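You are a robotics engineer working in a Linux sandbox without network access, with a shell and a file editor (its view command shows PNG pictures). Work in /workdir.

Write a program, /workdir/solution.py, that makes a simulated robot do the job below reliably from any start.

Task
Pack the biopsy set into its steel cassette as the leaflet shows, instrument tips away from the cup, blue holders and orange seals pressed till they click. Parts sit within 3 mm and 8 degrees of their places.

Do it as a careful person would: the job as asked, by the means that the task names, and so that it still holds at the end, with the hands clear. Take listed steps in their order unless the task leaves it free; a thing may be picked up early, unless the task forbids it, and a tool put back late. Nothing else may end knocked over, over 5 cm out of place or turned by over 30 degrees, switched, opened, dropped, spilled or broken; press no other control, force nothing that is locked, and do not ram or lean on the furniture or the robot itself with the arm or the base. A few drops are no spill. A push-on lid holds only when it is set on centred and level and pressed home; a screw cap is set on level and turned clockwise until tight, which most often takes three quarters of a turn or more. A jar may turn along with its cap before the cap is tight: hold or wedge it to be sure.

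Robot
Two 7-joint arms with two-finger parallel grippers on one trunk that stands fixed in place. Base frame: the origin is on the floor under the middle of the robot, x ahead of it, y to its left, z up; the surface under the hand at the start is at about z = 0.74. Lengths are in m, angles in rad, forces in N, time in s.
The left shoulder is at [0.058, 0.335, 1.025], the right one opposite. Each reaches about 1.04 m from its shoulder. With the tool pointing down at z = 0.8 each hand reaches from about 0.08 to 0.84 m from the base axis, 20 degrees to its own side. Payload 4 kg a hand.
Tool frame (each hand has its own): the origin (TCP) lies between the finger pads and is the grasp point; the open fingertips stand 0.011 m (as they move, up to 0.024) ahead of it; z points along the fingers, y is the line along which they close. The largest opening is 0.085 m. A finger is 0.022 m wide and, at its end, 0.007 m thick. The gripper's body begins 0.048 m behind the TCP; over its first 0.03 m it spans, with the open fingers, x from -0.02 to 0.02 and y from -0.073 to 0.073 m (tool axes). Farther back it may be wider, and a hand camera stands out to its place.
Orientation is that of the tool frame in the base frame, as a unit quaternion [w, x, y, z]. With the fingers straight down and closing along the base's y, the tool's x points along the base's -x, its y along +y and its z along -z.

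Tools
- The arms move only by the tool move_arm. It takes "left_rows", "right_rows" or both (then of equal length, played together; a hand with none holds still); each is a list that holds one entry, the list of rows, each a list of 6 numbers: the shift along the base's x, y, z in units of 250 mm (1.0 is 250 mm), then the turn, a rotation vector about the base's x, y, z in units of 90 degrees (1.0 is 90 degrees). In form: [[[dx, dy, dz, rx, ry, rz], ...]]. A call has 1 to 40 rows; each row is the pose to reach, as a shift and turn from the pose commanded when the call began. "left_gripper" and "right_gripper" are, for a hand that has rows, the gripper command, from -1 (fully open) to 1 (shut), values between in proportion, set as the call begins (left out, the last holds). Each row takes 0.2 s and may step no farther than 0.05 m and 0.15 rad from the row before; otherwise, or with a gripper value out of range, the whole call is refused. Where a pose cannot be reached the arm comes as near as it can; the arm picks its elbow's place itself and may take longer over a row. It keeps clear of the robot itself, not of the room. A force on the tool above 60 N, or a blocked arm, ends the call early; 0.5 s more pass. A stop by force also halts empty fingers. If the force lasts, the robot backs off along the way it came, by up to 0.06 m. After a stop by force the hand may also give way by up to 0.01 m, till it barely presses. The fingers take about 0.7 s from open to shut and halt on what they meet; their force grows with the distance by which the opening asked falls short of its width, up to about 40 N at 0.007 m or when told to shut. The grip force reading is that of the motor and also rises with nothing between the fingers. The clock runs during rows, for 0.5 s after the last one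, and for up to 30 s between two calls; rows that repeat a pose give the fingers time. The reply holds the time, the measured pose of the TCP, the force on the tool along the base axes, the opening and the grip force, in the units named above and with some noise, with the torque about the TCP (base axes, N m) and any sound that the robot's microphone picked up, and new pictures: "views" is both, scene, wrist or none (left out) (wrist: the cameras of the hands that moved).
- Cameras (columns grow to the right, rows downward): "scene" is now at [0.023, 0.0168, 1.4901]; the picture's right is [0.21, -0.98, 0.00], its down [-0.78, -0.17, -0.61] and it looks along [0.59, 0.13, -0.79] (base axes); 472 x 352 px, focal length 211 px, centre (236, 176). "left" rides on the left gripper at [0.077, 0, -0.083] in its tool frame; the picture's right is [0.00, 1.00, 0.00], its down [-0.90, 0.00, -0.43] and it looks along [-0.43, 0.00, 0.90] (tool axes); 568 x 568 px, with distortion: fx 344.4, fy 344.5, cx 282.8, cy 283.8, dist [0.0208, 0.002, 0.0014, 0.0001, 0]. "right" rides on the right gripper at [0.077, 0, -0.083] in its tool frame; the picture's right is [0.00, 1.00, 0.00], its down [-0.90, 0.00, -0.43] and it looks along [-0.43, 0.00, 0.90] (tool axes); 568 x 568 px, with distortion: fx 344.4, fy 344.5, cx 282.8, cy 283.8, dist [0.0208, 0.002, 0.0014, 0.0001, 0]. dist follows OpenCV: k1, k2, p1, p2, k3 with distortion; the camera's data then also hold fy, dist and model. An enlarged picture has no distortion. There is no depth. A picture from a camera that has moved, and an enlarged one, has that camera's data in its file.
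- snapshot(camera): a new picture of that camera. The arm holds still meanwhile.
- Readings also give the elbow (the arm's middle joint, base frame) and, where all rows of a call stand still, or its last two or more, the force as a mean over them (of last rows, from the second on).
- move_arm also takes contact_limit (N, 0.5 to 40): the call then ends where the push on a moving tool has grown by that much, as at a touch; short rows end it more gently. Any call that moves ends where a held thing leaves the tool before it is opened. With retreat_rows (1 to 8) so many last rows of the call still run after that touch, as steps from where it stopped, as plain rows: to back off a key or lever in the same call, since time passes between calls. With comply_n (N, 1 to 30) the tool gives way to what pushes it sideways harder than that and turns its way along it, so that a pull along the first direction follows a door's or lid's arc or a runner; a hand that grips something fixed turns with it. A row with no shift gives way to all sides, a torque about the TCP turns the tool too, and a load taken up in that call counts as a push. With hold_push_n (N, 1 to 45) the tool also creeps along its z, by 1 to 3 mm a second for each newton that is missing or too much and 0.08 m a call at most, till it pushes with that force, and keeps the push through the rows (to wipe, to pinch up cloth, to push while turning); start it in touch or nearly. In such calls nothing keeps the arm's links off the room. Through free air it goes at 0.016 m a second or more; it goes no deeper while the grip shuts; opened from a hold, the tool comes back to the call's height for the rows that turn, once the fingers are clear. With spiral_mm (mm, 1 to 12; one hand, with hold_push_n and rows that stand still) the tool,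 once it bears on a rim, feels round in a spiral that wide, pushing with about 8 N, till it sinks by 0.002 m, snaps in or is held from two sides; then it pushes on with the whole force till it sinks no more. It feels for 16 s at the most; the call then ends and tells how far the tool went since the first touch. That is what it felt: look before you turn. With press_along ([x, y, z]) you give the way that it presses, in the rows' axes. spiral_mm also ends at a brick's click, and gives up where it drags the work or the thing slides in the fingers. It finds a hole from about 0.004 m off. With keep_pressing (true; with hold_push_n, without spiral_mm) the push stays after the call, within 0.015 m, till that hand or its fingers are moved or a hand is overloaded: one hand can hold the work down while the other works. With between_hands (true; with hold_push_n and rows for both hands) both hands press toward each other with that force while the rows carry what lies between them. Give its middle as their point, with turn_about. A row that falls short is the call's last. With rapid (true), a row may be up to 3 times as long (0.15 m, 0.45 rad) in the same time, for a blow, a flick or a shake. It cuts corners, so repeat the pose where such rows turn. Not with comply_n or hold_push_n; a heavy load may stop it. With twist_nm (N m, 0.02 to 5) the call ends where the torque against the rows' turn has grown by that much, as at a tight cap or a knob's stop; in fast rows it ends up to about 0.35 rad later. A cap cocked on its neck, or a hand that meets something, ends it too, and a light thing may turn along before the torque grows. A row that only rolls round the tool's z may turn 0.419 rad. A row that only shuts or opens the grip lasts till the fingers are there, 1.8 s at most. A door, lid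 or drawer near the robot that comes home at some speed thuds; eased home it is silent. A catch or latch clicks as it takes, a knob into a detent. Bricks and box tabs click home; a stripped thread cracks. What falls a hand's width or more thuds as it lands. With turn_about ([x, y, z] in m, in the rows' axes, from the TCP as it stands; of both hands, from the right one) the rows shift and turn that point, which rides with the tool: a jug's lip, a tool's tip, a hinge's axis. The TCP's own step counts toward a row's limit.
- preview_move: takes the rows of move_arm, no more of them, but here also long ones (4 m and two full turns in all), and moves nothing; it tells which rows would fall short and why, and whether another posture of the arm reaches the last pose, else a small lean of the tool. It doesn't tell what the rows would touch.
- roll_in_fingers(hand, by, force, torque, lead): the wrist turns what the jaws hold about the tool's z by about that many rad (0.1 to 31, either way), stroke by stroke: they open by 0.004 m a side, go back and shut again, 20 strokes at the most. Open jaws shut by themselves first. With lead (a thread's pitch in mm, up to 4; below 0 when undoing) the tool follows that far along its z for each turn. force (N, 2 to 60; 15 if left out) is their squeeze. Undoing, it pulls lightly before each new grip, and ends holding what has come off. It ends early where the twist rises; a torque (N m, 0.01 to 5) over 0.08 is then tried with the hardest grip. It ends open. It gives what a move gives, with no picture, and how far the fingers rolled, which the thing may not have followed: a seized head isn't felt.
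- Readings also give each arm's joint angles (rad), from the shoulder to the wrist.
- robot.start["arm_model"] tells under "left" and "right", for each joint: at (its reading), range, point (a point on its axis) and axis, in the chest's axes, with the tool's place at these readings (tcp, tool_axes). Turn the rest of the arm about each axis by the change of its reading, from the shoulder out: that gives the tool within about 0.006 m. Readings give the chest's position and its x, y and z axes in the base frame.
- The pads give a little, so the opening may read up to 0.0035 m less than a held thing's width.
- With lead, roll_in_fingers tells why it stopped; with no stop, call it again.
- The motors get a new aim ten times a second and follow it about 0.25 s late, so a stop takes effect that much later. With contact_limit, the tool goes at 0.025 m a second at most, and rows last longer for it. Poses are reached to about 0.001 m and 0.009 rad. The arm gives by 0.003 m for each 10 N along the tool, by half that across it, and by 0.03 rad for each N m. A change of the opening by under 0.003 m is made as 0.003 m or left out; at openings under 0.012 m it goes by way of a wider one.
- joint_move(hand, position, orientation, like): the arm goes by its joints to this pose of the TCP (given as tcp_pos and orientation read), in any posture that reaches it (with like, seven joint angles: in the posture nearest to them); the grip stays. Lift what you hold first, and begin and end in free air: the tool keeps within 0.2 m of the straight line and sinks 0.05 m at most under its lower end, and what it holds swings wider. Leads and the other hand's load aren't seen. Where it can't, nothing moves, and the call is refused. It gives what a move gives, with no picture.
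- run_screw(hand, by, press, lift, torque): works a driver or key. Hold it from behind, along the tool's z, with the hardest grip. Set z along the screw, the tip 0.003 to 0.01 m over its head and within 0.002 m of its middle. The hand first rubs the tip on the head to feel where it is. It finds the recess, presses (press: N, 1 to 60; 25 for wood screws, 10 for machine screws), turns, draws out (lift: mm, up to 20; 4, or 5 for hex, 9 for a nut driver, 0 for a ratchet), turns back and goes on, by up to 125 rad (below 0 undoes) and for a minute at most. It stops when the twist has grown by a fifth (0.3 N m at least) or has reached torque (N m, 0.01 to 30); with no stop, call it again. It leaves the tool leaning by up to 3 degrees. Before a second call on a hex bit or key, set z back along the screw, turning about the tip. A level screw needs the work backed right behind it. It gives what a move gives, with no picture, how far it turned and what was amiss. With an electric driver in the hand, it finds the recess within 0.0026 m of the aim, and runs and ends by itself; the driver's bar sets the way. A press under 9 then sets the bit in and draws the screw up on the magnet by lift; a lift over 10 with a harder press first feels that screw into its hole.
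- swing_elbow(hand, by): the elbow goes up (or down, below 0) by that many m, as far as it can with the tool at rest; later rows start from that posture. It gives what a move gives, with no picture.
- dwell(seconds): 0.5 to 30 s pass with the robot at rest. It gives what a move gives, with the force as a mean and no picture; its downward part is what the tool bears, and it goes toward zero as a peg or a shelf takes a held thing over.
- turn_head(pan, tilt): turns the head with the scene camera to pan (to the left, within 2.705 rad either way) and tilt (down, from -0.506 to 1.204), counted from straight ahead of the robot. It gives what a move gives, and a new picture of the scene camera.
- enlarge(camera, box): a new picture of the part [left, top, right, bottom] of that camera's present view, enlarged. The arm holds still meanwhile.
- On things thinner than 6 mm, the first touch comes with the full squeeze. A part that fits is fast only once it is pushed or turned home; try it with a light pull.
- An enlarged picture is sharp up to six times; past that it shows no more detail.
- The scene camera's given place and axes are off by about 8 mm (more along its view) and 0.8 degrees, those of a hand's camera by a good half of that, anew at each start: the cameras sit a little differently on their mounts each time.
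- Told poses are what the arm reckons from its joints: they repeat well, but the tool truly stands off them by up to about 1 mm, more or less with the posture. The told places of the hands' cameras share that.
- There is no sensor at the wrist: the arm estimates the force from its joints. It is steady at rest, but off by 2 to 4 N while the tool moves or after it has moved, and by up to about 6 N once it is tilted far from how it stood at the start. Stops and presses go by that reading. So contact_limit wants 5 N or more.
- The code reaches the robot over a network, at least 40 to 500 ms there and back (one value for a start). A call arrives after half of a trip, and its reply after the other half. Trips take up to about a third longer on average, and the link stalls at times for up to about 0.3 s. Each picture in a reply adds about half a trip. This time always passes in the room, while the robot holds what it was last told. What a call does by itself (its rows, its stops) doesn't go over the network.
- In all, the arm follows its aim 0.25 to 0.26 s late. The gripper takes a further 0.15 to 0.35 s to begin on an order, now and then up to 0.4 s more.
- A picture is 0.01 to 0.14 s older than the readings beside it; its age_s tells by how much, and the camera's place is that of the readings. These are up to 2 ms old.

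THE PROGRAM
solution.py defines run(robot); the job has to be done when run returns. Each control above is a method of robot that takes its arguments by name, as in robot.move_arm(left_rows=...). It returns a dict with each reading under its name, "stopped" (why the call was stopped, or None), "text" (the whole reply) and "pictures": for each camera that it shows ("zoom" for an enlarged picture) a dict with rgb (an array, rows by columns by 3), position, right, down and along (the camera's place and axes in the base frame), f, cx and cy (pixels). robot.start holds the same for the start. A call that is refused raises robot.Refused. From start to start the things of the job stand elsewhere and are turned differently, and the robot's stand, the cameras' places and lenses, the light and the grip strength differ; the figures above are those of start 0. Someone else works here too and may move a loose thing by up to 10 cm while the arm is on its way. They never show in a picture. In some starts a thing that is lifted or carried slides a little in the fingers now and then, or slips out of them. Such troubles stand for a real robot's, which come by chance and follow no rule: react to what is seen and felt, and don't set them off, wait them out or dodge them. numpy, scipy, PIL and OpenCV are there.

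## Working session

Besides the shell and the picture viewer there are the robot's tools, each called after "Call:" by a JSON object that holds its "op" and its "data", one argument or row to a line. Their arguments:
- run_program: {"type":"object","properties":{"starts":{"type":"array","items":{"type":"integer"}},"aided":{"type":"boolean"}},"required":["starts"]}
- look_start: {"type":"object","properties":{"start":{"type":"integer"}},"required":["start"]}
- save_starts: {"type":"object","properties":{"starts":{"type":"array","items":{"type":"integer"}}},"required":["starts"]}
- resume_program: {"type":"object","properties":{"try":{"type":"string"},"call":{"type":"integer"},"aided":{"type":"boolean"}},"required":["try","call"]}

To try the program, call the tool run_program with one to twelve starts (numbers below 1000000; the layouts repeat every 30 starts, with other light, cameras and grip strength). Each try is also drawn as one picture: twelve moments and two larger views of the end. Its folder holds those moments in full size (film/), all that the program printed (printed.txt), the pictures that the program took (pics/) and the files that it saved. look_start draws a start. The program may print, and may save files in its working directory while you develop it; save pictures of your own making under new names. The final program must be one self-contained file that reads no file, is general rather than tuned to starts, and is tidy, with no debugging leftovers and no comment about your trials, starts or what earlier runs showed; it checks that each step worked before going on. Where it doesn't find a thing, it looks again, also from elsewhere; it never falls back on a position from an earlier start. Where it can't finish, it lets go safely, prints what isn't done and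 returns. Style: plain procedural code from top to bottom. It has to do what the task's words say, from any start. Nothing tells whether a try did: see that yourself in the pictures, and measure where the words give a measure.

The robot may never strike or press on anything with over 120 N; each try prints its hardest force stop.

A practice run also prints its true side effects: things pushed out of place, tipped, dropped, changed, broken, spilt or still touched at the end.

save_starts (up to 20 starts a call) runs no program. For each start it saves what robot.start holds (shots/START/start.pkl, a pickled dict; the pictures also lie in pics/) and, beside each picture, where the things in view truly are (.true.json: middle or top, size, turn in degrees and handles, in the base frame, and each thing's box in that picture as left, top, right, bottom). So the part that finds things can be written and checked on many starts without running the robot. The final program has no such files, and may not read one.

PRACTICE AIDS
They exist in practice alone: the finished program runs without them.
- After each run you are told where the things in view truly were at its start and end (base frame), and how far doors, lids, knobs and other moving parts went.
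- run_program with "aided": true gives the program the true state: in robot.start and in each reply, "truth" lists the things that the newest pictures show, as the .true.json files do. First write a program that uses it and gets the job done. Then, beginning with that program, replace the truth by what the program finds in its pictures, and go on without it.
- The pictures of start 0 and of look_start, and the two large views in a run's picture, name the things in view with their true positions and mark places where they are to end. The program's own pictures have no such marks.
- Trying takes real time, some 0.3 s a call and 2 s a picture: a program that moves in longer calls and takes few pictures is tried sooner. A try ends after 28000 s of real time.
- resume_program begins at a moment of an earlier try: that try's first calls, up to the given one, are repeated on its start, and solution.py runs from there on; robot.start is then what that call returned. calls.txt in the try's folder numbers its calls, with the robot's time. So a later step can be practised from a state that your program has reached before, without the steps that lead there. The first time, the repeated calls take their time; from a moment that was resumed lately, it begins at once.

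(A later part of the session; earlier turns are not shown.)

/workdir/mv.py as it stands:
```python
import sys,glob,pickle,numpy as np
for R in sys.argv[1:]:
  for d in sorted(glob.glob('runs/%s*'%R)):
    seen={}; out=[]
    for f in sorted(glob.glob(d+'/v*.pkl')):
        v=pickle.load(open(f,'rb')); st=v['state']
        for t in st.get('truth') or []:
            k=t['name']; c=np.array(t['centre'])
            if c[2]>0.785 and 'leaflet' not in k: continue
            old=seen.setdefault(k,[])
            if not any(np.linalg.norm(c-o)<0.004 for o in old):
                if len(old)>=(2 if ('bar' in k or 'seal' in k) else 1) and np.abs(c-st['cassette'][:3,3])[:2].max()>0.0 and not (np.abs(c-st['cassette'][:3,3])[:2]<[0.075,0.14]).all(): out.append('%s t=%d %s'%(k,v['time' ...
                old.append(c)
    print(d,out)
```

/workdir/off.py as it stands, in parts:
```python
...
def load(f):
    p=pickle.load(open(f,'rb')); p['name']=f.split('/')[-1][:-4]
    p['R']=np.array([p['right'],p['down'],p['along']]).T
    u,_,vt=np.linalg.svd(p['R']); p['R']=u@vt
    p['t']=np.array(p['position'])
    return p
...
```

```bash
cd /workdir; python3 sm.py 023_start11 023_start41 | cut -c1-260 | head -90
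```

```text
== runs/023_start11 Stopped, pink bush: it is not in its place
Not done: pink bush, vial, cup, lid, seal, seal
223.0 last look bar 0.61 0.97 [0.7,1.4,-0.1] [0.0,0.0,0.1] T [2.2,0.7,1.4] tilt 90 (est 90.0)
293.9 plan bar 8.95 295 | take left g38 5.8 | meeting left g38 0.0 | take right g6 0.0 | seat right g6 0.1
319.3 in hand bar 0.33 [0.4,0.1,1.6] [0.0,-1.5,-0.1] T [2.3,4.4,2.8] tilt 18 (est 30.0)
325.1 last look bar 0.47 0.41 [-0.4,-1.6,-1.0] [0.1,-0.6,1.2] T [1.9,2.8,1.8] tilt 18 (est 30.2)
595.8 in hand red probe 0.60 [0.2,-0.1,-0.3] [0.1,-2.1,-0.6] T [-0.3,2.3,2.1] tilt 15 (est 92.1)
665.2 CHECK white bush 0.86 [-2.1,-0.1,1.1] [0.9,-5.4,0.0] T [-1.0,0.8,0.9] tilt 7 (est 5.5)
689.1 plan black bush 15.73 383 | take right g21 5.2 | place right g21 2.7 | take left g16 1.1 | place left g16 0.7 | take right g12 0.0 | seat right g12 0.0
744.5 plan black bush 4.90 79 | take left g16 1.1 | place left g16 0.7 | take right g12 0.0 | seat right g12 0.0
756.4 last look black bush 0.37 0.53 [-0.6,-0.5,0.0] [0.0,0.0,-0.2] T [1.0,0.3,2.0] tilt 90 (est 86.0)
774.8 in hand black bush 0.40 [0.0,-0.2,-1.5] [0.1,-1.0,0.1] T [-3.8,0.8,2.3] tilt 1 (est 1.2)
844.8 CHECK black bush 0.81 [1.8,0.8,4.6] [-1.5,3.2,0.0] T [-0.4,0.6,0.3] tilt 5 (est 3.5)
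910.3 TROUBLE pink bush it is not in its place
922.3 last look pink bush 0.86 0.68 [-0.1,-0.2,-0.0] [-0.1,-0.0,-0.3] T [-2.0,1.1,1.3] tilt 8 (est 6.9)
932.5 r [657.1,-86.2,828.8] [3.0,-14.4,-0.7] w 0.0127 37.4 heard: pop
1008.4 TROUBLE pink bush it is not in its place
1054.2 CHECK pink bush 0.87 [2.2,0.8,4.4] [0.1,-0.9,-0.0] T [-1.1,0.3,-0.0] tilt 1 (est 0.9)
1101.0 TROUBLE pink bush it is not in its place
1203.6 TROUBLE pink bush it is not in its place
1304.1 TROUBLE pink bush it is not in its place
1404.1 TROUBLE pink bush it is not in its place
1449.8 CHECK pink bush 0.87 [2.3,0.2,4.4] [-0.1,-0.1,-0.0] T [-1.3,0.8,1.2] tilt 0 (est 0.1)
1500.0 TROUBLE pink bush it is not in its place
1542.2 CHECK pink bush 0.87 [2.0,0.8,4.4] [-0.2,-0.2,0.0] T [-0.7,0.2,1.0] tilt 0 (est 0.2)
1596.8 TROUBLE pink bush it is not in its place
1645.7 CHECK pink bush 0.88 [2.0,0.6,4.3] [-0.1,-0.1,0.1] T [-0.8,0.2,0.9] tilt 0 (est 0.2)
1703.8 TROUBLE pink bush it is not in its place
1748.2 CHECK pink bush 0.87 [1.9,0.5,4.3] [-0.2,-0.2,0.0] T [-0.6,0.2,1.0] tilt 0 (est 0.2)
1802.7 TROUBLE pink bush it is not in its place
  tops: white -0.4>-0.4; black 3.3>-1.8; pink 3.2>3.0 FAIL; pink 3.4>3.9 FAIL; pink 3.2>3.8 FAIL; pink 3.3>4.1 FAIL; pink 3.2>3.8 FAIL; pink 3.0>3.7 FAIL; pink 3.2>3.8 FAIL; pink 3.1>3.7 FAIL; pink 3.2>3.8 FAIL; pink 2.9>2.8 FAIL; pink 2.9>3.5 FAIL; pink 3.2>3
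  spirals:   cpu 113
== runs/023_start41 Stopped, black bush: no grip reaches it
Not done: black bush, pink bush, vial, cup, lid, seal, seal
311.3 plan bar 8.90 293 | take left g38 5.7 | meeting left g38 0.0 | take right g6 0.0 | seat right g6 0.1
337.7 in hand bar 0.37 [0.2,0.1,2.2] [0.1,-1.2,-0.1] T [-0.2,2.3,1.6] tilt 19 (est 30.3)
473.8 r [514.7,157.6,840.0] [11.8,-16.0,4.5] w 0.0 30.4 stopped in row 5 (right hand): the held thing left the tool; the commanded pose is now the measured one
473.8 LOST green tamper
473.8 TROUBLE green tamper it slipped out of the fingers
752.6 plan black bush 16.88 381 | take right g21 6.3 | place right g21 2.7 | take left g16 1.1 | place left g16 0.7 | take right g12 0.0 | seat right g12 0.0
808.6 plan black bush 4.92 79 | take left g16 1.1 | place left g16 0.7 | take right g12 0.0 | seat right g12 0.0
901.8 CHECK black bush 0.35 [0.6,1.5,-1.8] [-0.8,0.0,0.1] T [-0.7,0.1,-4.0] tilt 8 (est 0.8)
901.8 TROUBLE black bush it is not in its place
953.5 CHECK black bush 0.30 [0.5,1.2,-1.8] [-0.4,0.3,0.1] T [-0.9,-0.5,-4.3] tilt 8 (est 0.5)
953.5 TROUBLE black bush it is not in its place
997.0 CHECK black bush 0.22 [-0.0,-0.1,-0.3] [-0.0,-0.7,0.0] T [0.0,9.8,-5.4] tilt 4 (est 0.7)
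997.0 TROUBLE black bush it is not in its place
1049.8 CHECK black bush 0.22 [-0.1,-0.3,0.1] [-0.2,-0.6,0.0] T [0.9,9.7,-6.9] tilt 4 (est 0.6)
1049.8 TROUBLE black bush it is not in its place
1156.7 CHECK black bush 0.22 [1.0,0.3,-1.7] [-0.0,-0.1,-0.0] T [-10.1,-10.0,9.3] tilt 93 (est 0.1)
1156.7 TROUBLE black bush it is not in its place
1164.0 examine black bush 0.39/0 0.48/1 [630.6,-68.0,769.0] [-1.9,90.2,1.1] T [1.1,-1.5,3.9] tilt 93 (est 90.2)
1164.0 TROUBLE black bush no grip reaches it
1179.5 plan black bush 25.21 562 | take right g1 14.7 | place right g1 2.5 | take right g16 1.2 | place right g16 0.7 | take left g12 0.0 | seat left g12 0.1
1196.5 last look black bush 0.39 0.46 [-0.6,0.1,-0.0] [0.0,-0.0,-0.2] T [1.6,-1.6,8.5] tilt 93 (est 93.3)
1209.8 TROUBLE black bush the fingers missed it
1222.1 TROUBLE black bush no grip reaches it
1237.5 examine black bush 0.49/0 0.49/1 [631.8,-68.9,773.1] [-3.8,94.6,2.4] T [2.2,-2.0,6.9] tilt 93 (est 94.7)
1237.5 TROUBLE black bush no grip reaches it
  tops: white -0.7>-0.7
  spirals:   cpu 134
```

```bash
cd /workdir && python3 sm.py 023_start63 023_start40 023_start49 | cut -c1-220 | awk '/^==/{n=0} {n++; if(n<16) print}'
```

```text
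== runs/023_start63 Stopped, bar: it is no longer there
Not done: bar, bar, purple gauge, green tamper, yellow obturator, red probe, white bush, black bush, pink bush, vial, cup, lid, seal, seal
302.5 in hand bar 0.18 [0.1,0.2,-0.1] [0.0,-0.3,0.1] T [-4.9,6.2,13.1] tilt 59 (est 60.0)
309.1 last look bar 0.15 0.09 [0.1,0.0,0.2] [0.1,-0.2,0.1] T [-4.7,6.2,13.0] tilt 59 (est 60.0)
309.1 TROUBLE bar it is no longer there
318.1 in hand bar 0.18 [0.1,0.1,0.1] [-0.0,-0.2,0.1] T [-4.6,6.0,13.0] tilt 59 (est 60.0)
324.8 last look bar 0.15 0.09 [0.1,-0.1,0.1] [0.1,-0.2,0.2] T [-4.6,5.9,13.0] tilt 59 (est 60.0)
324.8 TROUBLE bar it is no longer there
333.8 in hand bar 0.17 [-0.0,-0.0,0.1] [-0.0,-0.0,0.0] T [-4.6,5.8,12.6] tilt 59 (est 60.0)
340.4 last look bar 0.18 0.08 [0.0,0.2,0.4] [0.1,-0.2,0.2] T [-4.6,6.0,13.0] tilt 59 (est 59.9)
340.4 TROUBLE bar it is no longer there
349.5 in hand bar 0.18 [0.1,-0.2,0.1] [-0.0,-0.5,-0.1] T [-4.7,5.7,13.2] tilt 59 (est 60.1)
356.2 last look bar 0.16 0.09 [-0.0,0.1,-0.0] [0.0,-0.1,0.0] T [-4.4,5.7,12.9] tilt 59 (est 60.1)
356.2 TROUBLE bar it is no longer there
365.2 in hand bar 0.19 [-0.0,0.0,0.6] [0.0,-0.5,-0.0] T [-4.4,5.2,12.5] tilt 59 (est 60.2)
== runs/023_start40 Stopped, white bush: it is no longer there
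Not done: white bush, black bush, pink bush, vial, cup, lid, seal, seal
477.6 last look green tamper 0.44 0.41 [-0.7,-0.7,0.0] [0.0,-0.0,-0.1] T [-2.0,0.4,0.5] tilt 15 (est 90.0)
644.8 examine white bush 0.35/0 0.43/1 [694.8,-93.8,763.1] [78.5,79.8,-63.4] T [24.7,249.1,13.8] tilt 90 (est 103.3)
644.8 plan white bush 27.17 343 | take left g22 15.0 | place left g22 2.6 | take left g17 1.9 | place left g17 1.6 | take right g12 0.0 | seat right g12 0.1
666.8 last look white bush 0.36 0.59 [0.8,0.8,0.0] [0.0,0.0,-0.2] T [25.6,249.9,16.4] tilt 90 (est 103.3)
677.0 TROUBLE white bush the fingers missed it
691.7 examine white bush 0.44/0 0.44/1 [694.6,-94.3,771.8] [78.3,80.9,-62.2] T [24.8,248.6,22.3] tilt 90 (est 104.2)
691.7 plan white bush 14.44 404 | take left g21 3.0 | place left g21 3.6 | take right g16 1.1 | place right g16 0.7 | take right g12 0.0 | seat right g12 0.1
713.4 last look white bush 0.47 0.64 [0.8,1.4,0.0] [-0.0,0.0,-0.2] T [25.7,250.1,22.3] tilt 90 (est 104.1)
724.6 TROUBLE white bush the fingers missed it
739.1 examine white bush 0.44/0 0.44/1 [695.1,-95.1,770.2] [78.3,80.3,-62.9] T [25.2,247.8,20.8] tilt 90 (est 103.6)
739.1 plan white bush 14.99 349 | take left g1 3.5 | place left g1 3.5 | take right g16 1.1 | place right g16 0.7 | take right g12 0.0 | seat right g12 0.1
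760.8 last look white bush 0.35 0.05 [0.2,1.4,-0.0] [-0.0,-0.0,0.0] T [25.4,249.2,20.8] tilt 90 (est 103.6)
760.8 TROUBLE white bush it is no longer there
== runs/023_start49 Stopped, bar: it is nowhere to be seen
Not done: bar, purple gauge, green tamper, yellow obturator, red probe, white bush, black bush, pink bush, vial, cup, lid, seal, seal
531.8 TROUBLE bar it is nowhere to be seen
749.0 TROUBLE bar it is nowhere to be seen
966.1 TROUBLE bar it is nowhere to be seen
1175.3 TROUBLE bar it is nowhere to be seen
1388.4 TROUBLE bar it is nowhere to be seen
1607.7 TROUBLE bar it is nowhere to be seen
1824.1 TROUBLE bar it is nowhere to be seen
2040.5 TROUBLE bar it is nowhere to be seen
2251.2 TROUBLE bar it is nowhere to be seen
2464.9 TROUBLE bar it is nowhere to be seen
  tops: 
  spirals:   cpu 699
```

```bash
cd /workdir && grep -n "STEP\|heard" runs/023_start11/log.txt | cut -c1-220 | head -30; awk '/STEP block/,/STEP bar/' runs/023_start11/log.txt | cut -c1-230 | head -50; python3 mv.py 023_start11 | head -20
```

```text
76: 132.5    31 STEP block
105: 199.1    36      r [633.0, -85.7, 786.9] [0.2, -16.7, -0.0] err [2.5, 1.7, 11.5] F [-2.4, 0.9, 14.0] w 0.024 37.6 heard: snap
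110: 203.0    36 STEP bar
158: 276.2    40      r [658.3, 77.4, 787.6] [0.8, -19.3, -0.0] err [4.9, 3.3, 15.5] F [1.6, -0.7, 16.4] w 0.012 38.1 heard: snap
163: 279.9    40 STEP bar
211: 356.1    45      r [661.2, -6.1, 787.2] [0.9, -9.6, 0.2] err [4.8, 2.9, 20.9] F [0.5, -1.8, 25.4] w 0.012 38.1 heard: snap
216: 361.6    45 STEP purple gauge
258: 424.9    51 STEP green tamper
297: 485.7    57 STEP yellow obturator
341: 550.5    61 STEP red probe
382: 615.8    70 STEP white bush
436: 681.3    75 STEP black bush
552: 864.0    91 STEP pink bush
613: 932.5    95      r [657.1, -86.2, 828.8] [3.0, -14.4, -0.7] err [0.3, 0.1, 0.5] F [2.6, 0.6, -3.1] w 0.0127 37.4 heard: pop
 132.5    31 STEP block
 164.6    31      r [670.2, -310.4, 876.9] [0.1, -13.0, 2.3] err [0.2, -0.1, -0.5] F [1.4, 1.0, 0.3] w 0.0852 0.0
 165.9    31     photo 26 right
 167.9    31      r [573.2, -213.0, 872.7] [1.8, -18.0, 13.0] err [-0.2, 0.3, -0.1] F [2.5, -0.9, -1.1] w 0.0852 0.1
 169.2    31     photo 27 right
 169.2    32 examine block 0.81/0 0.81/1 [693.9, -254.2, 748.5] [-0.6, 0.1, 0.1] TRUE est-true [-1.1, 0.9, 1.0] yaw -90.0 tilt 0 (est 0.6)
 169.2    32 settled [693.8, -254.0, 749.4] [-0.0, -0.0, 0.0] TRUE est-true [-1.2, 1.0, 1.9] yaw -90.0 tilt 0 (est 0.0)
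 169.2    35 stock block 2.00 [694, -254, 757]; seal 0.89 [661, -328, 749]; bar 0.89 [576, 398, 744]; white bush 0.88 [698, -295, 761]; seal 0.87 [792, -224, 750]; bar 0.86 [399, 131, 745]; pink bush 0.82 [704, -169, 770]; vial 0.
 169.2    35 plan block 0.64 17 | take right g7 0.0 [687, -254, 783, 0, -16, 0] | seat right g7 0.6 [634, -86, 787, 0, -16, 0]
 175.8    35      r [687.4, -254.4, 827.5] [0.2, -15.7, -0.0] err [-0.0, -0.4, -0.4] F [1.2, 1.6, 0.9] w 0.0324 0.0
 177.1    35     photo 28 right
 177.1    35 last look block 0.88 0.65 [0.2, -0.3, -0.2] [0.0, -0.1, 0.1] TRUE est-true [-1.0, 0.7, 1.7] yaw -90.0 tilt 0 (est 0.1)
 178.5    35      r [687.2, -253.7, 804.4] [0.1, -15.7, 0.1] err [-0.4, 0.6, -0.2] F [1.6, 2.3, 0.7] w 0.0324 0.1
 179.8    35      r [688.4, -253.8, 804.3] [0.2, -16.2, -0.0] err [0.6, 0.9, -0.5] F [2.6, -0.8, 0.7] w 0.0324 0.0
 181.0    35      r [687.3, -254.6, 804.4] [-0.2, -16.3, 0.1] err [0.0, 0.4, -0.6] F [3.7, 1.3, -0.7] w 0.0324 0.0
 182.2    35      r [687.2, -254.6, 804.3] [-0.2, -16.3, 0.1] err [-0.2, 0.2, -0.8] F [3.6, 1.3, -0.6] w 0.0324 0.1
 184.7    35      r [687.4, -254.6, 782.8] [0.0, -15.9, 0.1] err [-0.0, 0.2, -0.7] F [2.8, -0.3, 1.7] w 0.0324 0.1
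 185.9    35      r [687.3, -254.7, 782.9] [0.0, -15.9, 0.1] err [-0.1, 0.1, -0.6] F [2.2, -0.1, 1.9] w 0.0228 38.3
 187.3    35      r [687.8, -254.4, 812.8] [0.0, -15.9, 0.1] err [0.4, 0.4, -0.7] F [1.9, 0.3, -1.6] w 0.0228 37.7
 190.6    35      r [633.1, -85.8, 802.6] [-0.1, -15.5, 0.1] err [-0.3, 0.0, -0.5] F [2.6, 2.5, 1.1] w 0.0236 37.0
 191.9    35     photo 29 right
 191.9    36 in hand block 0.87 [-0.3, -0.2, 0.9] [-0.1, -0.4, 0.1] TRUE est-true [-1.7, 0.3, -0.2] yaw -90.0 tilt 1 (est 0.8)
 193.5    36     photo 30 right
 193.5    36     cassette 56 53 [-0.34, 0.15, -0.63, -0.0]
 195.0    36      r [633.0, -85.9, 794.1] [-0.1, -16.0, 0.1] err [-0.2, -0.0, -0.3] F [3.3, 0.2, 0.2] w 0.024 38.0
 196.6    36      r [633.9, -85.3, 787.7] [-0.1, -16.1, 0.1] err [0.7, 0.6, 4.3] F [-1.6, -1.6, 7.0] w 0.024 37.5
 196.6    36     hop 0 [0.7, 0.6, 0.3] [-0.2, 0.2, -0.1]
 196.6    36 HOPS 0
 197.9    36      r [633.6, -85.5, 787.5] [0.1, -16.7, -0.0] err [1.9, 1.3, 8.1] F [-0.5, 0.4, 10.2] w 0.024 38.1
 199.1    36      r [633.0, -85.7, 786.9] [0.2, -16.7, -0.0] err [2.5, 1.7, 11.5] F [-2.4, 0.9, 14.0] w 0.024 37.6 heard: snap
 199.1    36 INSERTED block -0.5 clicks 1
 200.1    36      r [633.1, -85.6, 786.9] [0.1, -16.6, -0.0] err [0.1, 0.1, -0.5] F [1.2, -0.3, -0.4] w 0.024 38.1
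 201.5    36      r [632.7, -85.0, 786.8] [0.1, -16.6, -0.0] err [-0.3, 0.7, -0.6] F [2.1, 1.0, 0.4] w 0.0276 0.0
 203.0    36      r [632.3, -85.0, 832.1] [0.1, -16.6, -0.0] err [-0.4, 0.0, 0.3] F [2.6, 0.9, -0.2] w 0.0276 0.1
 203.0    36 STEP bar
runs/023_start11 ['black guide bush t=722 [0.664, 0.204, 0.773]', 'black guide bush t=741 [0.665, 0.203, 0.754]', 'black guide bush t=774 [0.666, -0.21, 0.782]', 'black guide bush t=796 [0.667, -0.211, 0.762]']
```

```bash
cd /workdir && grep -n "STEP\|heard" runs/023_start41/log.txt | cut -c1-220 | head -30;  python3 mv.py 023_start41 | head -30; cat mv.py
```

```text
76: 139.5    32 STEP block
111: 217.6    37      r [635.0, -86.2, 785.6] [-0.2, -16.8, -0.1] err [4.1, 1.5, 15.4] F [-5.3, 1.2, 17.4] w 0.0239 38.2 heard: snap
116: 221.9    37 STEP bar
160: 292.9    41      r [657.4, 77.5, 789.4] [0.3, -17.2, -0.0] err [3.8, 2.5, 18.9] F [-2.9, 0.6, 20.5] w 0.012 38.0 heard: snap
165: 296.8    41 STEP bar
208: 370.4    46      r [661.8, -6.5, 789.2] [0.3, -8.4, -0.0] err [3.6, 1.9, 13.0] F [-2.5, 0.7, 16.0] w 0.012 37.9 heard: snap
213: 374.4    46 STEP purple gauge
256: 437.4    52 STEP green tamper
319: 539.4    62 STEP yellow obturator
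361: 604.0    66 STEP red probe
405: 671.9    71 STEP white bush
461: 744.4    76 STEP black bush
runs/023_start41 ['black guide bush t=785 [0.665, 0.203, 0.774]', 'black guide bush t=804 [0.664, 0.202, 0.754]', 'black guide bush t=833 [0.665, -0.21, 0.781]', 'black guide bush t=853 [0.664, -0.21, 0.762]']
import sys,glob,pickle,numpy as np
for R in sys.argv[1:]:
  for d in sorted(glob.glob('runs/%s*'%R)):
    seen={}; out=[]
    for f in sorted(glob.glob(d+'/v*.pkl')):
        v=pickle.load(open(f,'rb')); st=v['state']
        for t in st.get('truth') or []:
            k=t['name']; c=np.array(t['centre'])
            if c[2]>0.785 and 'leaflet' not in k: continue
            old=seen.setdefault(k,[])
            if not any(np.linalg.norm(c-o)<0.004 for o in old):
                if len(old)>=(2 if ('bar' in k or 'seal' in k) else 1) and np.abs(c-st['cassette'][:3,3])[:2].max()>0.0 and not (np.abs(c-st['cassette'][:3,3])[:2]<[0.075,0.14]).all(): out.append('%s t=%d %s'%(k,v['time'],c.tolist()))
                old.append(c)
    print(d,out)
```

```bash
cd /workdir && cat > tr.py <<'E'
import sys,glob,pickle,numpy as np
d='runs/'+sys.argv[1]; last={}
for f in sorted(glob.glob(d+'/v*.pkl')):
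    v=pickle.load(open(f,'rb')); st=v['state']
    for i,t in enumerate(st.get('truth') or []):
        if any(k in t['name'] for k in sys.argv[2:]):
            c=np.array(t['centre']); key=t['name']
            sig=np.r_[c*1000/1.5,t['yaw']/2,t['tilt']/2]
            old=last.setdefault(key,[])
            if not any(np.abs(sig-o).max()<1 for o in old[-(2 if 'bar' in key or 'seal' in key else 1):]):
                print(v['n'],'t=%d'%v['time'],key,t['centre'],t['yaw'],t['tilt']); old.append(sig)
E
python3 tr.py 023_start11 block cassette| head -30; python3 tr.py 023_start41 block "notched" "instrument cassette" | head -40
```

```text
1 t=18 cassette lid [0.502, 0.0, 0.766] -90.0 0
1 t=18 silicone guide block [0.695, -0.255, 0.755] -90.0 0
2 t=21 instrument cassette [0.665, 0.0, 0.775] -90.0 0
29 t=191 silicone guide block [0.641, -0.086, 0.776] -90.0 1
31 t=211 silicone guide block [0.641, -0.086, 0.76] -90.0 0
105 t=935 silicone guide block [0.642, -0.092, 0.782] -74.0 7
107 t=952 silicone guide block [0.642, -0.092, 0.764] -76.0 0
112 t=1033 silicone guide block [0.641, -0.092, 0.783] -73.0 3
114 t=1050 silicone guide block [0.644, -0.092, 0.764] -72.0 0
116 t=1103 silicone guide block [0.647, -0.091, 0.764] -72.0 0
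119 t=1125 silicone guide block [0.641, -0.092, 0.784] -72.0 4
121 t=1146 silicone guide block [0.643, -0.092, 0.764] -72.0 0
123 t=1206 silicone guide block [0.646, -0.091, 0.764] -72.0 0
126 t=1224 silicone guide block [0.643, -0.091, 0.782] -71.0 0
128 t=1243 silicone guide block [0.644, -0.092, 0.764] -73.0 0
133 t=1328 silicone guide block [0.643, -0.092, 0.783] -72.0 2
135 t=1346 silicone guide block [0.645, -0.091, 0.764] -73.0 0
137 t=1407 silicone guide block [0.647, -0.09, 0.764] -73.0 0
140 t=1428 silicone guide block [0.644, -0.092, 0.783] -73.0 1
142 t=1446 silicone guide block [0.646, -0.091, 0.764] -73.0 0
144 t=1502 silicone guide block [0.648, -0.09, 0.764] -73.0 0
147 t=1520 silicone guide block [0.643, -0.092, 0.784] -73.0 3
149 t=1538 silicone guide block [0.645, -0.088, 0.764] -80.0 0
151 t=1599 silicone guide block [0.647, -0.087, 0.764] -80.0 0
154 t=1620 silicone guide block [0.643, -0.089, 0.783] -80.0 1
156 t=1642 silicone guide block [0.645, -0.088, 0.764] -81.0 0
158 t=1706 silicone guide block [0.647, -0.087, 0.764] -81.0 0
161 t=1726 silicone guide block [0.643, -0.088, 0.783] -81.0 1
163 t=1744 silicone guide block [0.645, -0.088, 0.764] -81.0 0
1 t=19 notched silicone bar [0.576, 0.394, 0.746] 118.0 90
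1 t=19 notched silicone bar [0.393, 0.131, 0.746] -2.0 90
1 t=19 silicone guide block [0.695, -0.255, 0.755] -90.0 0
2 t=22 instrument cassette [0.665, 0.0, 0.775] -90.0 0
29 t=201 silicone guide block [0.64, -0.086, 0.776] -90.0 0
31 t=231 silicone guide block [0.641, -0.086, 0.76] -90.0 0
34 t=254 notched silicone bar [0.505, -0.009, 0.886] 120.0 60
36 t=281 notched silicone bar [0.665, 0.077, 0.777] 90.0 1
36 t=281 notched silicone bar [0.393, 0.131, 0.746] -2.0 90
38 t=307 notched silicone bar [0.665, 0.078, 0.764] 90.0 0
41 t=337 notched silicone bar [0.5, -0.01, 0.888] 90.0 19
43 t=361 notched silicone bar [0.665, -0.006, 0.776] 90.0 0
44 t=362 notched silicone bar [0.665, 0.078, 0.764] 90.0 0
45 t=383 notched silicone bar [0.665, -0.006, 0.764] 90.0 0
101 t=929 notched silicone bar [0.665, 0.076, 0.767] 90.0 6
101 t=929 notched silicone bar [0.664, -0.007, 0.776] 90.0 6
101 t=929 silicone guide block [0.64, -0.087, 0.78] -90.0 6
101 t=929 instrument cassette [0.664, 0.0, 0.787] -90.0 6
103 t=949 notched silicone bar [0.665, 0.077, 0.765] 90.0 2
103 t=949 notched silicone bar [0.665, -0.007, 0.767] 90.0 2
103 t=949 silicone guide block [0.641, -0.087, 0.766] -90.0 2
103 t=949 instrument cassette [0.665, 0.0, 0.778] -90.0 2
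108 t=976 notched silicone bar [0.664, 0.074, 0.769] 90.0 7
108 t=976 notched silicone bar [0.664, -0.01, 0.78] 90.0 7
108 t=976 silicone guide block [0.64, -0.089, 0.786] -90.0 7
108 t=976 instrument cassette [0.664, -0.002, 0.79] -90.0 7
110 t=993 notched silicone bar [0.665, 0.072, 0.766] 89.0 2
110 t=993 notched silicone bar [0.663, -0.012, 0.768] 89.0 2
110 t=993 silicone guide block [0.637, -0.091, 0.766] -91.0 2
110 t=993 instrument cassette [0.663, -0.005, 0.779] -91.0 2
115 t=1029 notched silicone bar [0.665, 0.079, 0.768] 87.0 7
115 t=1029 notched silicone bar [0.661, -0.004, 0.778] 87.0 7
115 t=1029 silicone guide block [0.633, -0.083, 0.784] -93.0 7
115 t=1029 instrument cassette [0.661, 0.003, 0.789] -93.0 7
117 t=1046 notched silicone bar [0.665, 0.077, 0.767] 87.0 2
117 t=1046 notched silicone bar [0.66, -0.007, 0.769] 87.0 2
117 t=1046 silicone guide block [0.631, -0.085, 0.768] -93.0 2
117 t=1046 instrument cassette [0.66, -0.001, 0.78] -93.0 2
122 t=1088 notched silicone bar [0.664, 0.076, 0.765] 87.0 2
122 t=1088 silicone guide block [0.631, -0.087, 0.766] -93.0 2
```

```bash
cd /workdir && sed -n 575,604p runs/023_start11/log.txt | cut -c1-200; grep -n "calib\|cassette \[" runs/023_start11/log.txt | cut -c1-220; grep -n "    cassette" runs/023_start11/log.txt | cut -c1-120 | head -24
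```

```text
 892.0    93      r [661.1, -85.9, 812.3] [1.7, -8.4, 14.8] err [-0.3, 0.0, -0.3] F [2.1, 1.1, 0.1] w 0.0127 37.8
 893.3    93      r [661.2, -86.5, 812.5] [1.4, -8.4, 15.2] err [-0.3, -0.6, -0.2] F [2.8, -0.3, 0.4] w 0.0127 37.9
 894.5    93      r [661.2, -85.3, 812.6] [1.4, -8.4, 15.2] err [-0.3, 0.3, -0.2] F [2.6, 1.1, 0.1] w 0.0127 38.2
 896.5    93      r [662.5, -85.8, 807.5] [1.4, -8.9, 15.2] err [1.0, -0.2, 9.7] F [-1.3, -0.8, 14.0] w 0.012 37.9
 896.5    93     hop 0 [1.2, 0.1, 9.0] [-0.1, -0.3, 0.1]
 896.5    93 HOPS 0
 898.0    93      r [662.0, -86.0, 807.1] [1.6, -9.4, 15.2] err [3.6, 0.6, 13.3] F [-0.1, -0.8, 17.5] w 0.012 38.2
 899.2    93      r [660.1, -86.5, 804.6] [1.6, -9.4, 15.2] err [2.9, 0.4, 14.8] F [-0.8, -2.1, 18.9] w 0.012 38.0
 900.5    93      r [659.7, -86.5, 794.3] [1.4, -9.1, 15.2] err [2.4, 0.4, 8.5] F [1.6, -0.3, 11.0] w 0.012 37.8
 900.5    93 INSERTED pink bush -4.2 clicks 0
 901.3    93      r [659.7, -86.4, 794.3] [1.4, -9.1, 15.2] err [0.0, 0.1, -0.5] F [3.5, 1.8, 0.3] w 0.012 37.5
 902.5    93      r [659.7, -86.5, 794.3] [1.4, -9.1, 15.2] err [0.0, 0.0, -0.5] F [3.4, 1.8, 0.2] w 0.0168 0.1
 903.9    93      r [659.1, -86.9, 838.8] [1.4, -9.1, 15.2] err [-0.6, -0.4, -0.5] F [2.9, 0.0, -0.1] w 0.0168 0.0
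 905.6    93      r [652.0, -157.6, 897.7] [2.9, -17.9, 16.6] err [0.1, -0.2, 0.4] F [3.7, -0.8, -0.6] w 0.0852 0.0
 906.9    93     photo 100 right
 909.0    93      r [549.4, -61.3, 897.6] [4.7, -17.8, 28.6] err [0.2, 0.3, 0.3] F [3.6, 1.0, 0.0] w 0.0852 0.0
 910.3    93     photo 101 right
 910.3    93     cassette 61 58 [0.03, 0.09, -0.07, 0.05]
 910.3    93     cassette 51 51 [-0.13, -0.14, -0.14, -0.02]
 910.3    93 CHECK pink bush 0.45 [-1.6, -0.8, 0.8] [2.2, -2.3, -0.0] TRUE est-true [-1.9, 0.5, 0.3] yaw -53.0 tilt 8 (est 3.2)
 910.3    93 TROUBLE pink bush it is not in its place
 912.5    93      r [650.9, -158.4, 898.0] [2.8, -17.9, 16.4] err [0.6, -0.2, 0.2] F [3.3, 0.7, 0.3] w 0.0852 0.0
 913.8    93     photo 102 right
 915.9    93      r [547.7, -62.1, 898.5] [4.8, -17.9, 28.7] err [0.2, 0.4, 0.7] F [2.5, 1.1, -0.4] w 0.0852 0.1
 917.2    93     photo 103 right
 917.2    93 examine pink bush 0.79/0 0.79/1 [664.7, -83.9, 758.9] [3.2, -6.1, -0.3] TRUE est-true [-1.9, 1.2, 1.3] yaw -53.0 tilt 8 (est 6.9)
 917.2    93 settled [664.7, -83.9, 758.9] [3.2, -6.1, -0.3] TRUE est-true [-1.9, 1.2, 1.3] yaw -53.0 tilt 8 (est 6.9)
 917.2    94 stock pink bush 2.00 [662, -85, 781]; seal 0.84 [661, -328, 749]; seal 0.84 [792, -224, 750]; vial 0.80 [479, -322, 767]; lid 0.74 [503, 0, 767]; cup 0.33 [624, -63, 767]
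 917.2    95 plan pink bush 0.11 20 | take right g12 0.1 [657, -86, 799, 3, -14, 0] | seat right g12 0.0 [661, -86, 797, 1, -8, 15]
 920.9    95      r [656.9, -85.8, 843.5] [3.6, -14.1, -0.2] err [-0.2, 0.4, -0.2] F [1.7, 0.8, -0.3] w 0.0208 0.0
8:  21.8     1 calib 155 [-0.2, 0.0, 0.1, -1.5, 1.0, -0.0, -1.0, -6.0, 0.1, 0.6] rms 0.085
11:  26.8     1 calib 146 [-3.5, 0.5, 0.2, -2.2, 2.0, -0.2, -0.1, -3.1, -0.0, 0.7] rms 0.092
14:  30.9     1 calib 145 [-3.7, 0.2, -0.5, -4.0, 2.0, 1.9, -0.3, -2.8, 0.6, -1.6] rms 0.1
17:  37.6     1 calib 161 [-4.0, -0.3, 0.3, -4.8, 2.9, 3.1, -0.2, -3.0, -0.2, -2.6] rms 0.105
20:  41.2     1 calib 157 [-4.0, -0.4, 0.2, -5.0, 2.3, 7.6, -0.2, -3.0, -0.1, -7.0] rms 0.106
23:  45.2     1 calib 154 [-4.0, -0.5, 0.1, -5.1, 2.3, 7.2, -0.1, -3.0, -0.3, -6.5] rms 0.154
26:  49.2     1 calib 154 [-3.6, -0.6, 0.5, -5.0, 1.1, 7.0, 0.1, -3.0, -0.6, -6.6] rms 0.207
29:  54.4     1 calib 165 [-3.6, -0.5, 0.5, -4.8, 1.2, 7.0, 0.0, -3.0, -0.6, -6.4] rms 0.203
30:  54.4     1 cassette [666.3, -0.4, 751.4] [0.0, 0.0, -0.1] steel [157.8971  159.56374 156.58551] skew [-3.6, -0.5, 0.5] [-0.3, 0.1, 0.4]
42:  82.4     2 calib 154 [-0.2, 0.1, 2.9, -2.9, 0.2, 0.0, 5.0, -1.9, 2.9, 6.8] rms 0.075
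45:  87.4     2 calib 153 [-5.7, 4.3, 5.3, -4.7, 0.2, -0.1, -1.9, 0.6, 0.5, 6.9] rms 0.069
48:  91.9     2 calib 156 [-5.6, 3.2, 6.7, -6.4, -0.4, 0.9, -1.5, 0.9, -0.9, 5.7] rms 0.079
51:  98.7     2 calib 154 [-4.6, 5.3, 3.9, -3.0, -3.5, -0.6, -2.4, 0.6, 2.3, 7.0] rms 0.199
54: 102.3     2 calib 157 [-4.9, 5.1, 4.2, -3.4, -2.9, 1.9, -2.4, 0.6, 2.3, 4.8] rms 0.21
57: 106.1     2 calib 150 [-5.3, 5.2, 4.1, -2.9, -1.4, 3.4, -2.3, 0.7, 2.2, 3.4] rms 0.239
60: 109.8     2 calib 153 [-5.5, 5.1, 4.1, -3.2, -1.1, 3.4, -2.3, 0.7, 2.1, 3.3] rms 0.298
63: 115.0     2 calib 150 [-5.9, 5.1, 4.1, -3.3, -0.1, 3.6, -2.5, 0.7, 2.1, 3.1] rms 0.323
64: 115.0     2 cassette [663.9, 0.2, 753.5] [0.0, 0.0, 0.1] steel [121.62549 115.9827  112.24127] skew [-5.9, 5.1, 4.1] [-0.2, -0.0, 0.2]
99: 193.5    36     cassette 56 53 [-0.34, 0.15, -0.63, -0.0]
148: 265.7    40     cassette 62 60 [0.3, -0.28, -0.37, 0.0]
202: 346.9    45     cassette 95 95 [0.29, 0.31, 0.37, -0.02]
239: 406.1    51     cassette 59 57 [-1.02, -0.17, 0.3, 0.06]
255: 424.9    51     cassette 77 76 [-0.56, 0.3, -0.12, -0.01]
256: 424.9    51     cassette 66 65 [0.5, 0.14, -0.2, 0.01]
280: 469.5    56     cassette 60 58 [-0.07, -0.44, 0.18, 0.02]
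294: 485.7    57     cassette 78 77 [-0.13, 0.2, -0.0, -0.02]
295: 485.7    57     cassette 82 79 [0.04, 0.16, -0.25, -0.03]
322: 531.7    61     cassette 43 43 [0.39, -0.44, 0.4, 0.01]
338: 550.5    61     cassette 57 57 [-0.5, 0.42, 0.24, 0.0]
339: 550.5    61     cassette 65 62 [0.47, 0.12, -0.14, -0.02]
363: 597.3    70     cassette 46 43 [0.31, -0.54, -0.3, -0.02]
379: 615.8    70     cassette 33 33 [-0.57, 0.44, 0.21, 0.06]
380: 615.8    70     cassette 47 44 [0.21, -0.18, 0.39, -0.02]
402: 644.8    74     cassette 46 45 [-0.3, 0.59, -0.35, -0.02]
420: 665.2    74     cassette 32 31 [-0.05, -0.01, 0.15, 0.06]
421: 665.2    74     cassette 35 34 [0.31, -0.16, -0.16, 0.0]
514: 822.3    90     cassette 55 53 [-0.05, -0.07, -0.15, -0.02]
534: 844.8    90     cassette 50 49 [-0.1, 0.26, -0.02, 0.03]
535: 844.8    90     cassette 47 47 [0.01, 0.12, 0.07, -0.01]
573: 889.4    93     cassette 56 54 [0.21, -0.1, 0.03, 0.01]
592: 910.3    93     cassette 61 58 [0.03, 0.09, -0.07, 0.05]
593: 910.3    93     cassette 51 51 [-0.13, -0.14, -0.14, -0.02]
```

```bash
cd /workdir && awk '$1>860 && $1<925' runs/023_start41/log.txt | grep -v stock | cut -c1-200
```

```text
 861.8    82      r [661.2, -211.0, 832.6] [1.4, -7.7, 15.1] err [-0.1, 0.1, -0.9] F [-1.5, 1.0, -1.6] w 0.0209 0.1
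 863.2    82     photo 93 right
 863.2    82 last look black bush 0.88 0.68 [0.2, 0.1, -0.1] [-0.0, 0.1, 0.1] TRUE est-true [0.6, -0.2, 0.6] yaw 8.0 tilt 0 (est 0.2)
 864.9    82      r [661.9, -210.7, 809.4] [1.4, -7.7, 15.1] err [0.4, 0.3, -1.1] F [-1.4, 1.0, -1.4] w 0.0209 0.0
 866.4    82      r [662.0, -210.6, 809.5] [0.8, -7.7, 15.2] err [0.7, 0.6, -1.6] F [-1.0, 1.1, -0.6] w 0.0209 0.1
 867.7    82      r [660.9, -210.7, 810.7] [0.8, -7.7, 15.2] err [-0.1, 0.7, -1.0] F [-2.8, 1.3, -1.1] w 0.0209 0.1
 869.0    82      r [661.8, -211.7, 810.1] [1.4, -7.7, 15.1] err [0.4, -0.1, -1.4] F [-2.0, 1.3, -2.8] w 0.0209 0.0
 871.5    82      r [661.3, -211.5, 789.1] [1.4, -7.7, 15.1] err [-0.1, 0.1, -0.8] F [-1.2, 0.4, -0.1] w 0.0209 0.1
 872.8    82      r [661.4, -211.4, 789.4] [1.4, -7.7, 15.1] err [-0.0, 0.2, -0.5] F [-1.2, 0.5, 0.1] w 0.0127 38.1
 874.2    82      r [661.4, -211.8, 818.9] [1.4, -7.7, 15.1] err [-0.0, -0.2, -1.0] F [-3.0, 2.7, -3.6] w 0.0127 37.9
 877.3    82      r [638.3, -87.0, 819.1] [1.0, -7.7, 15.2] err [0.2, 0.3, -1.2] F [-1.7, 2.2, -2.4] w 0.0127 38.0
 878.7    82     photo 94 right
 878.7    82 in hand black bush 0.87 [-0.1, 0.5, 0.7] [0.7, -1.3, 0.1] TRUE est-true [0.3, -0.3, -0.9] yaw 8.0 tilt 1 (est 1.6)
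 880.4    82     photo 95 right
 880.4    82     cassette 54 52 [0.16, 0.39, -0.12, 0.0]
 882.0    82      r [638.0, -86.4, 811.5] [0.6, -9.2, 14.7] err [-0.1, 0.0, -0.5] F [-2.5, 2.2, -0.9] w 0.0127 38.7
 884.2    82      r [640.1, -85.8, 802.2] [0.7, -9.7, 14.7] err [2.0, 0.6, 5.2] F [-2.0, 0.6, 7.7] w 0.0125 37.4
 884.2    82     hop 0 [2.0, 0.6, 4.2] [0.3, -0.4, -0.1]
 884.2    82 HOPS 0
 885.5    82      r [640.0, -85.9, 802.2] [0.8, -9.9, 14.8] err [3.4, 1.3, 9.2] F [-2.7, 0.5, 12.1] w 0.0125 38.3
 886.9    82      r [639.8, -86.0, 801.0] [0.8, -10.4, 14.7] err [4.4, 1.8, 12.0] F [-1.3, 1.5, 15.7] w 0.012 37.1
 888.2    82      r [639.9, -86.0, 800.8] [0.8, -10.4, 14.8] err [5.2, 2.2, 15.8] F [-3.5, 0.4, 21.1] w 0.012 37.8
 889.5    82      r [640.2, -85.8, 799.8] [0.8, -10.5, 14.9] err [6.8, 2.9, 18.8] F [-1.9, 0.4, 23.1] w 0.012 38.0
 890.8    82      r [640.1, -86.0, 797.4] [0.8, -10.7, 14.8] err [7.6, 3.3, 20.4] F [-0.6, -0.2, 24.6] w 0.012 38.5
 890.8    82 INSERTED black bush -0.6 clicks 0
 891.9    82      r [640.2, -86.1, 797.4] [0.9, -10.6, 14.8] err [0.1, -0.1, -0.5] F [-1.0, 2.0, 0.1] w 0.012 38.1
 893.5    82      r [640.1, -86.1, 797.3] [0.9, -10.6, 14.8] err [0.0, -0.1, -0.6] F [-1.4, 1.8, -0.5] w 0.0172 0.1
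 895.0    82      r [640.0, -85.4, 841.5] [0.9, -10.6, 14.8] err [-0.1, 0.7, -0.8] F [-2.0, 1.0, -2.5] w 0.0172 0.0
 896.8    82      r [628.9, -159.8, 895.7] [2.5, -17.7, 17.0] err [-0.1, -0.4, -0.2] F [-1.2, 2.4, -3.1] w 0.0853 0.0
 898.2    82     photo 96 right
 900.4    83      r [527.1, -63.2, 895.6] [4.4, -17.7, 30.0] err [-0.1, 0.3, -0.3] F [-0.9, 0.9, -0.8] w 0.0853 0.0
 901.8    83     photo 97 right
 901.8    83     cassette 49 48 [0.14, -0.05, -0.11, 0.01]
 901.8    83     cassette 45 45 [-0.19, -0.2, 0.24, -0.02]
 901.8    83 CHECK black bush 0.35 [0.6, 1.5, -1.8] [-0.8, 0.0, 0.1] TRUE est-true [-0.7, 0.1, -4.0] yaw -7.0 tilt 8 (est 0.8)
 901.8    83 TROUBLE black bush it is not in its place
 904.4    83      r [629.8, -159.2, 893.6] [2.7, -17.6, 17.1] err [0.2, -1.0, -0.6] F [-1.9, 2.8, -1.4] w 0.0853 0.0
 905.8    83     photo 98 right
 908.0    83      r [527.9, -62.5, 893.9] [4.7, -17.5, 29.8] err [0.2, -0.1, -0.3] F [-2.8, 2.1, -1.8] w 0.0853 0.1
 909.4    83     photo 99 right
 909.4    84 examine black bush 0.73/0 0.73/1 [640.9, -86.4, 758.9] [-2.4, 8.5, -0.1] TRUE est-true [0.1, -0.8, 0.2] yaw -7.0 tilt 8 (est 8.8)
 909.4    84 settled [640.9, -86.4, 758.9] [-2.4, 8.5, -0.1] TRUE est-true [0.1, -0.8, 0.2] yaw -7.0 tilt 8 (est 8.8)
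 909.4    85 plan black bush 0.11 24 | take right g12 0.1 [644, -85, 799, -2, 0, 0] | seat right g12 0.0 [639, -87, 797, 1, -8, 15]
 914.1    85      r [643.9, -84.5, 843.8] [-2.1, 0.6, 0.1] err [0.3, 0.2, -0.5] F [-0.9, 0.5, 0.4] w 0.0211 0.0
 915.5    85     photo 100 right
 915.5    85 last look black bush 0.85 0.67 [-0.2, 0.3, -0.0] [-0.0, 0.0, 0.0] TRUE est-true [-0.1, -0.5, 0.2] yaw -7.0 tilt 8 (est 8.8)
 917.1    85      r [643.7, -84.9, 821.1] [-2.2, 0.7, 0.1] err [0.2, -0.5, -0.1] F [-2.1, 0.4, 0.7] w 0.0211 0.1
 918.4    85      r [643.7, -84.9, 821.2] [-2.2, 0.7, 0.1] err [0.3, -0.7, -0.1] F [-2.2, 0.3, 0.6] w 0.0211 0.1
 919.7    85      r [643.9, -83.6, 821.1] [-2.7, 0.7, 0.1] err [0.6, 0.3, -0.3] F [-0.2, 0.6, -0.5] w 0.0211 0.1
 921.0    85      r [643.7, -84.4, 821.3] [-2.3, 0.3, 0.2] err [0.7, -0.0, -0.1] F [-2.5, 2.0, -1.0] w 0.0211 0.1
 923.5    85      r [643.5, -84.6, 799.6] [-2.3, 0.5, 0.2] err [0.5, -0.2, 0.2] F [-1.2, 1.3, -0.6] w 0.0211 0.0
 924.9    85      r [643.5, -84.6, 799.6] [-2.3, 0.5, 0.2] err [0.5, -0.2, 0.2] F [-1.2, 1.4, -0.6] w 0.0127 37.8
```

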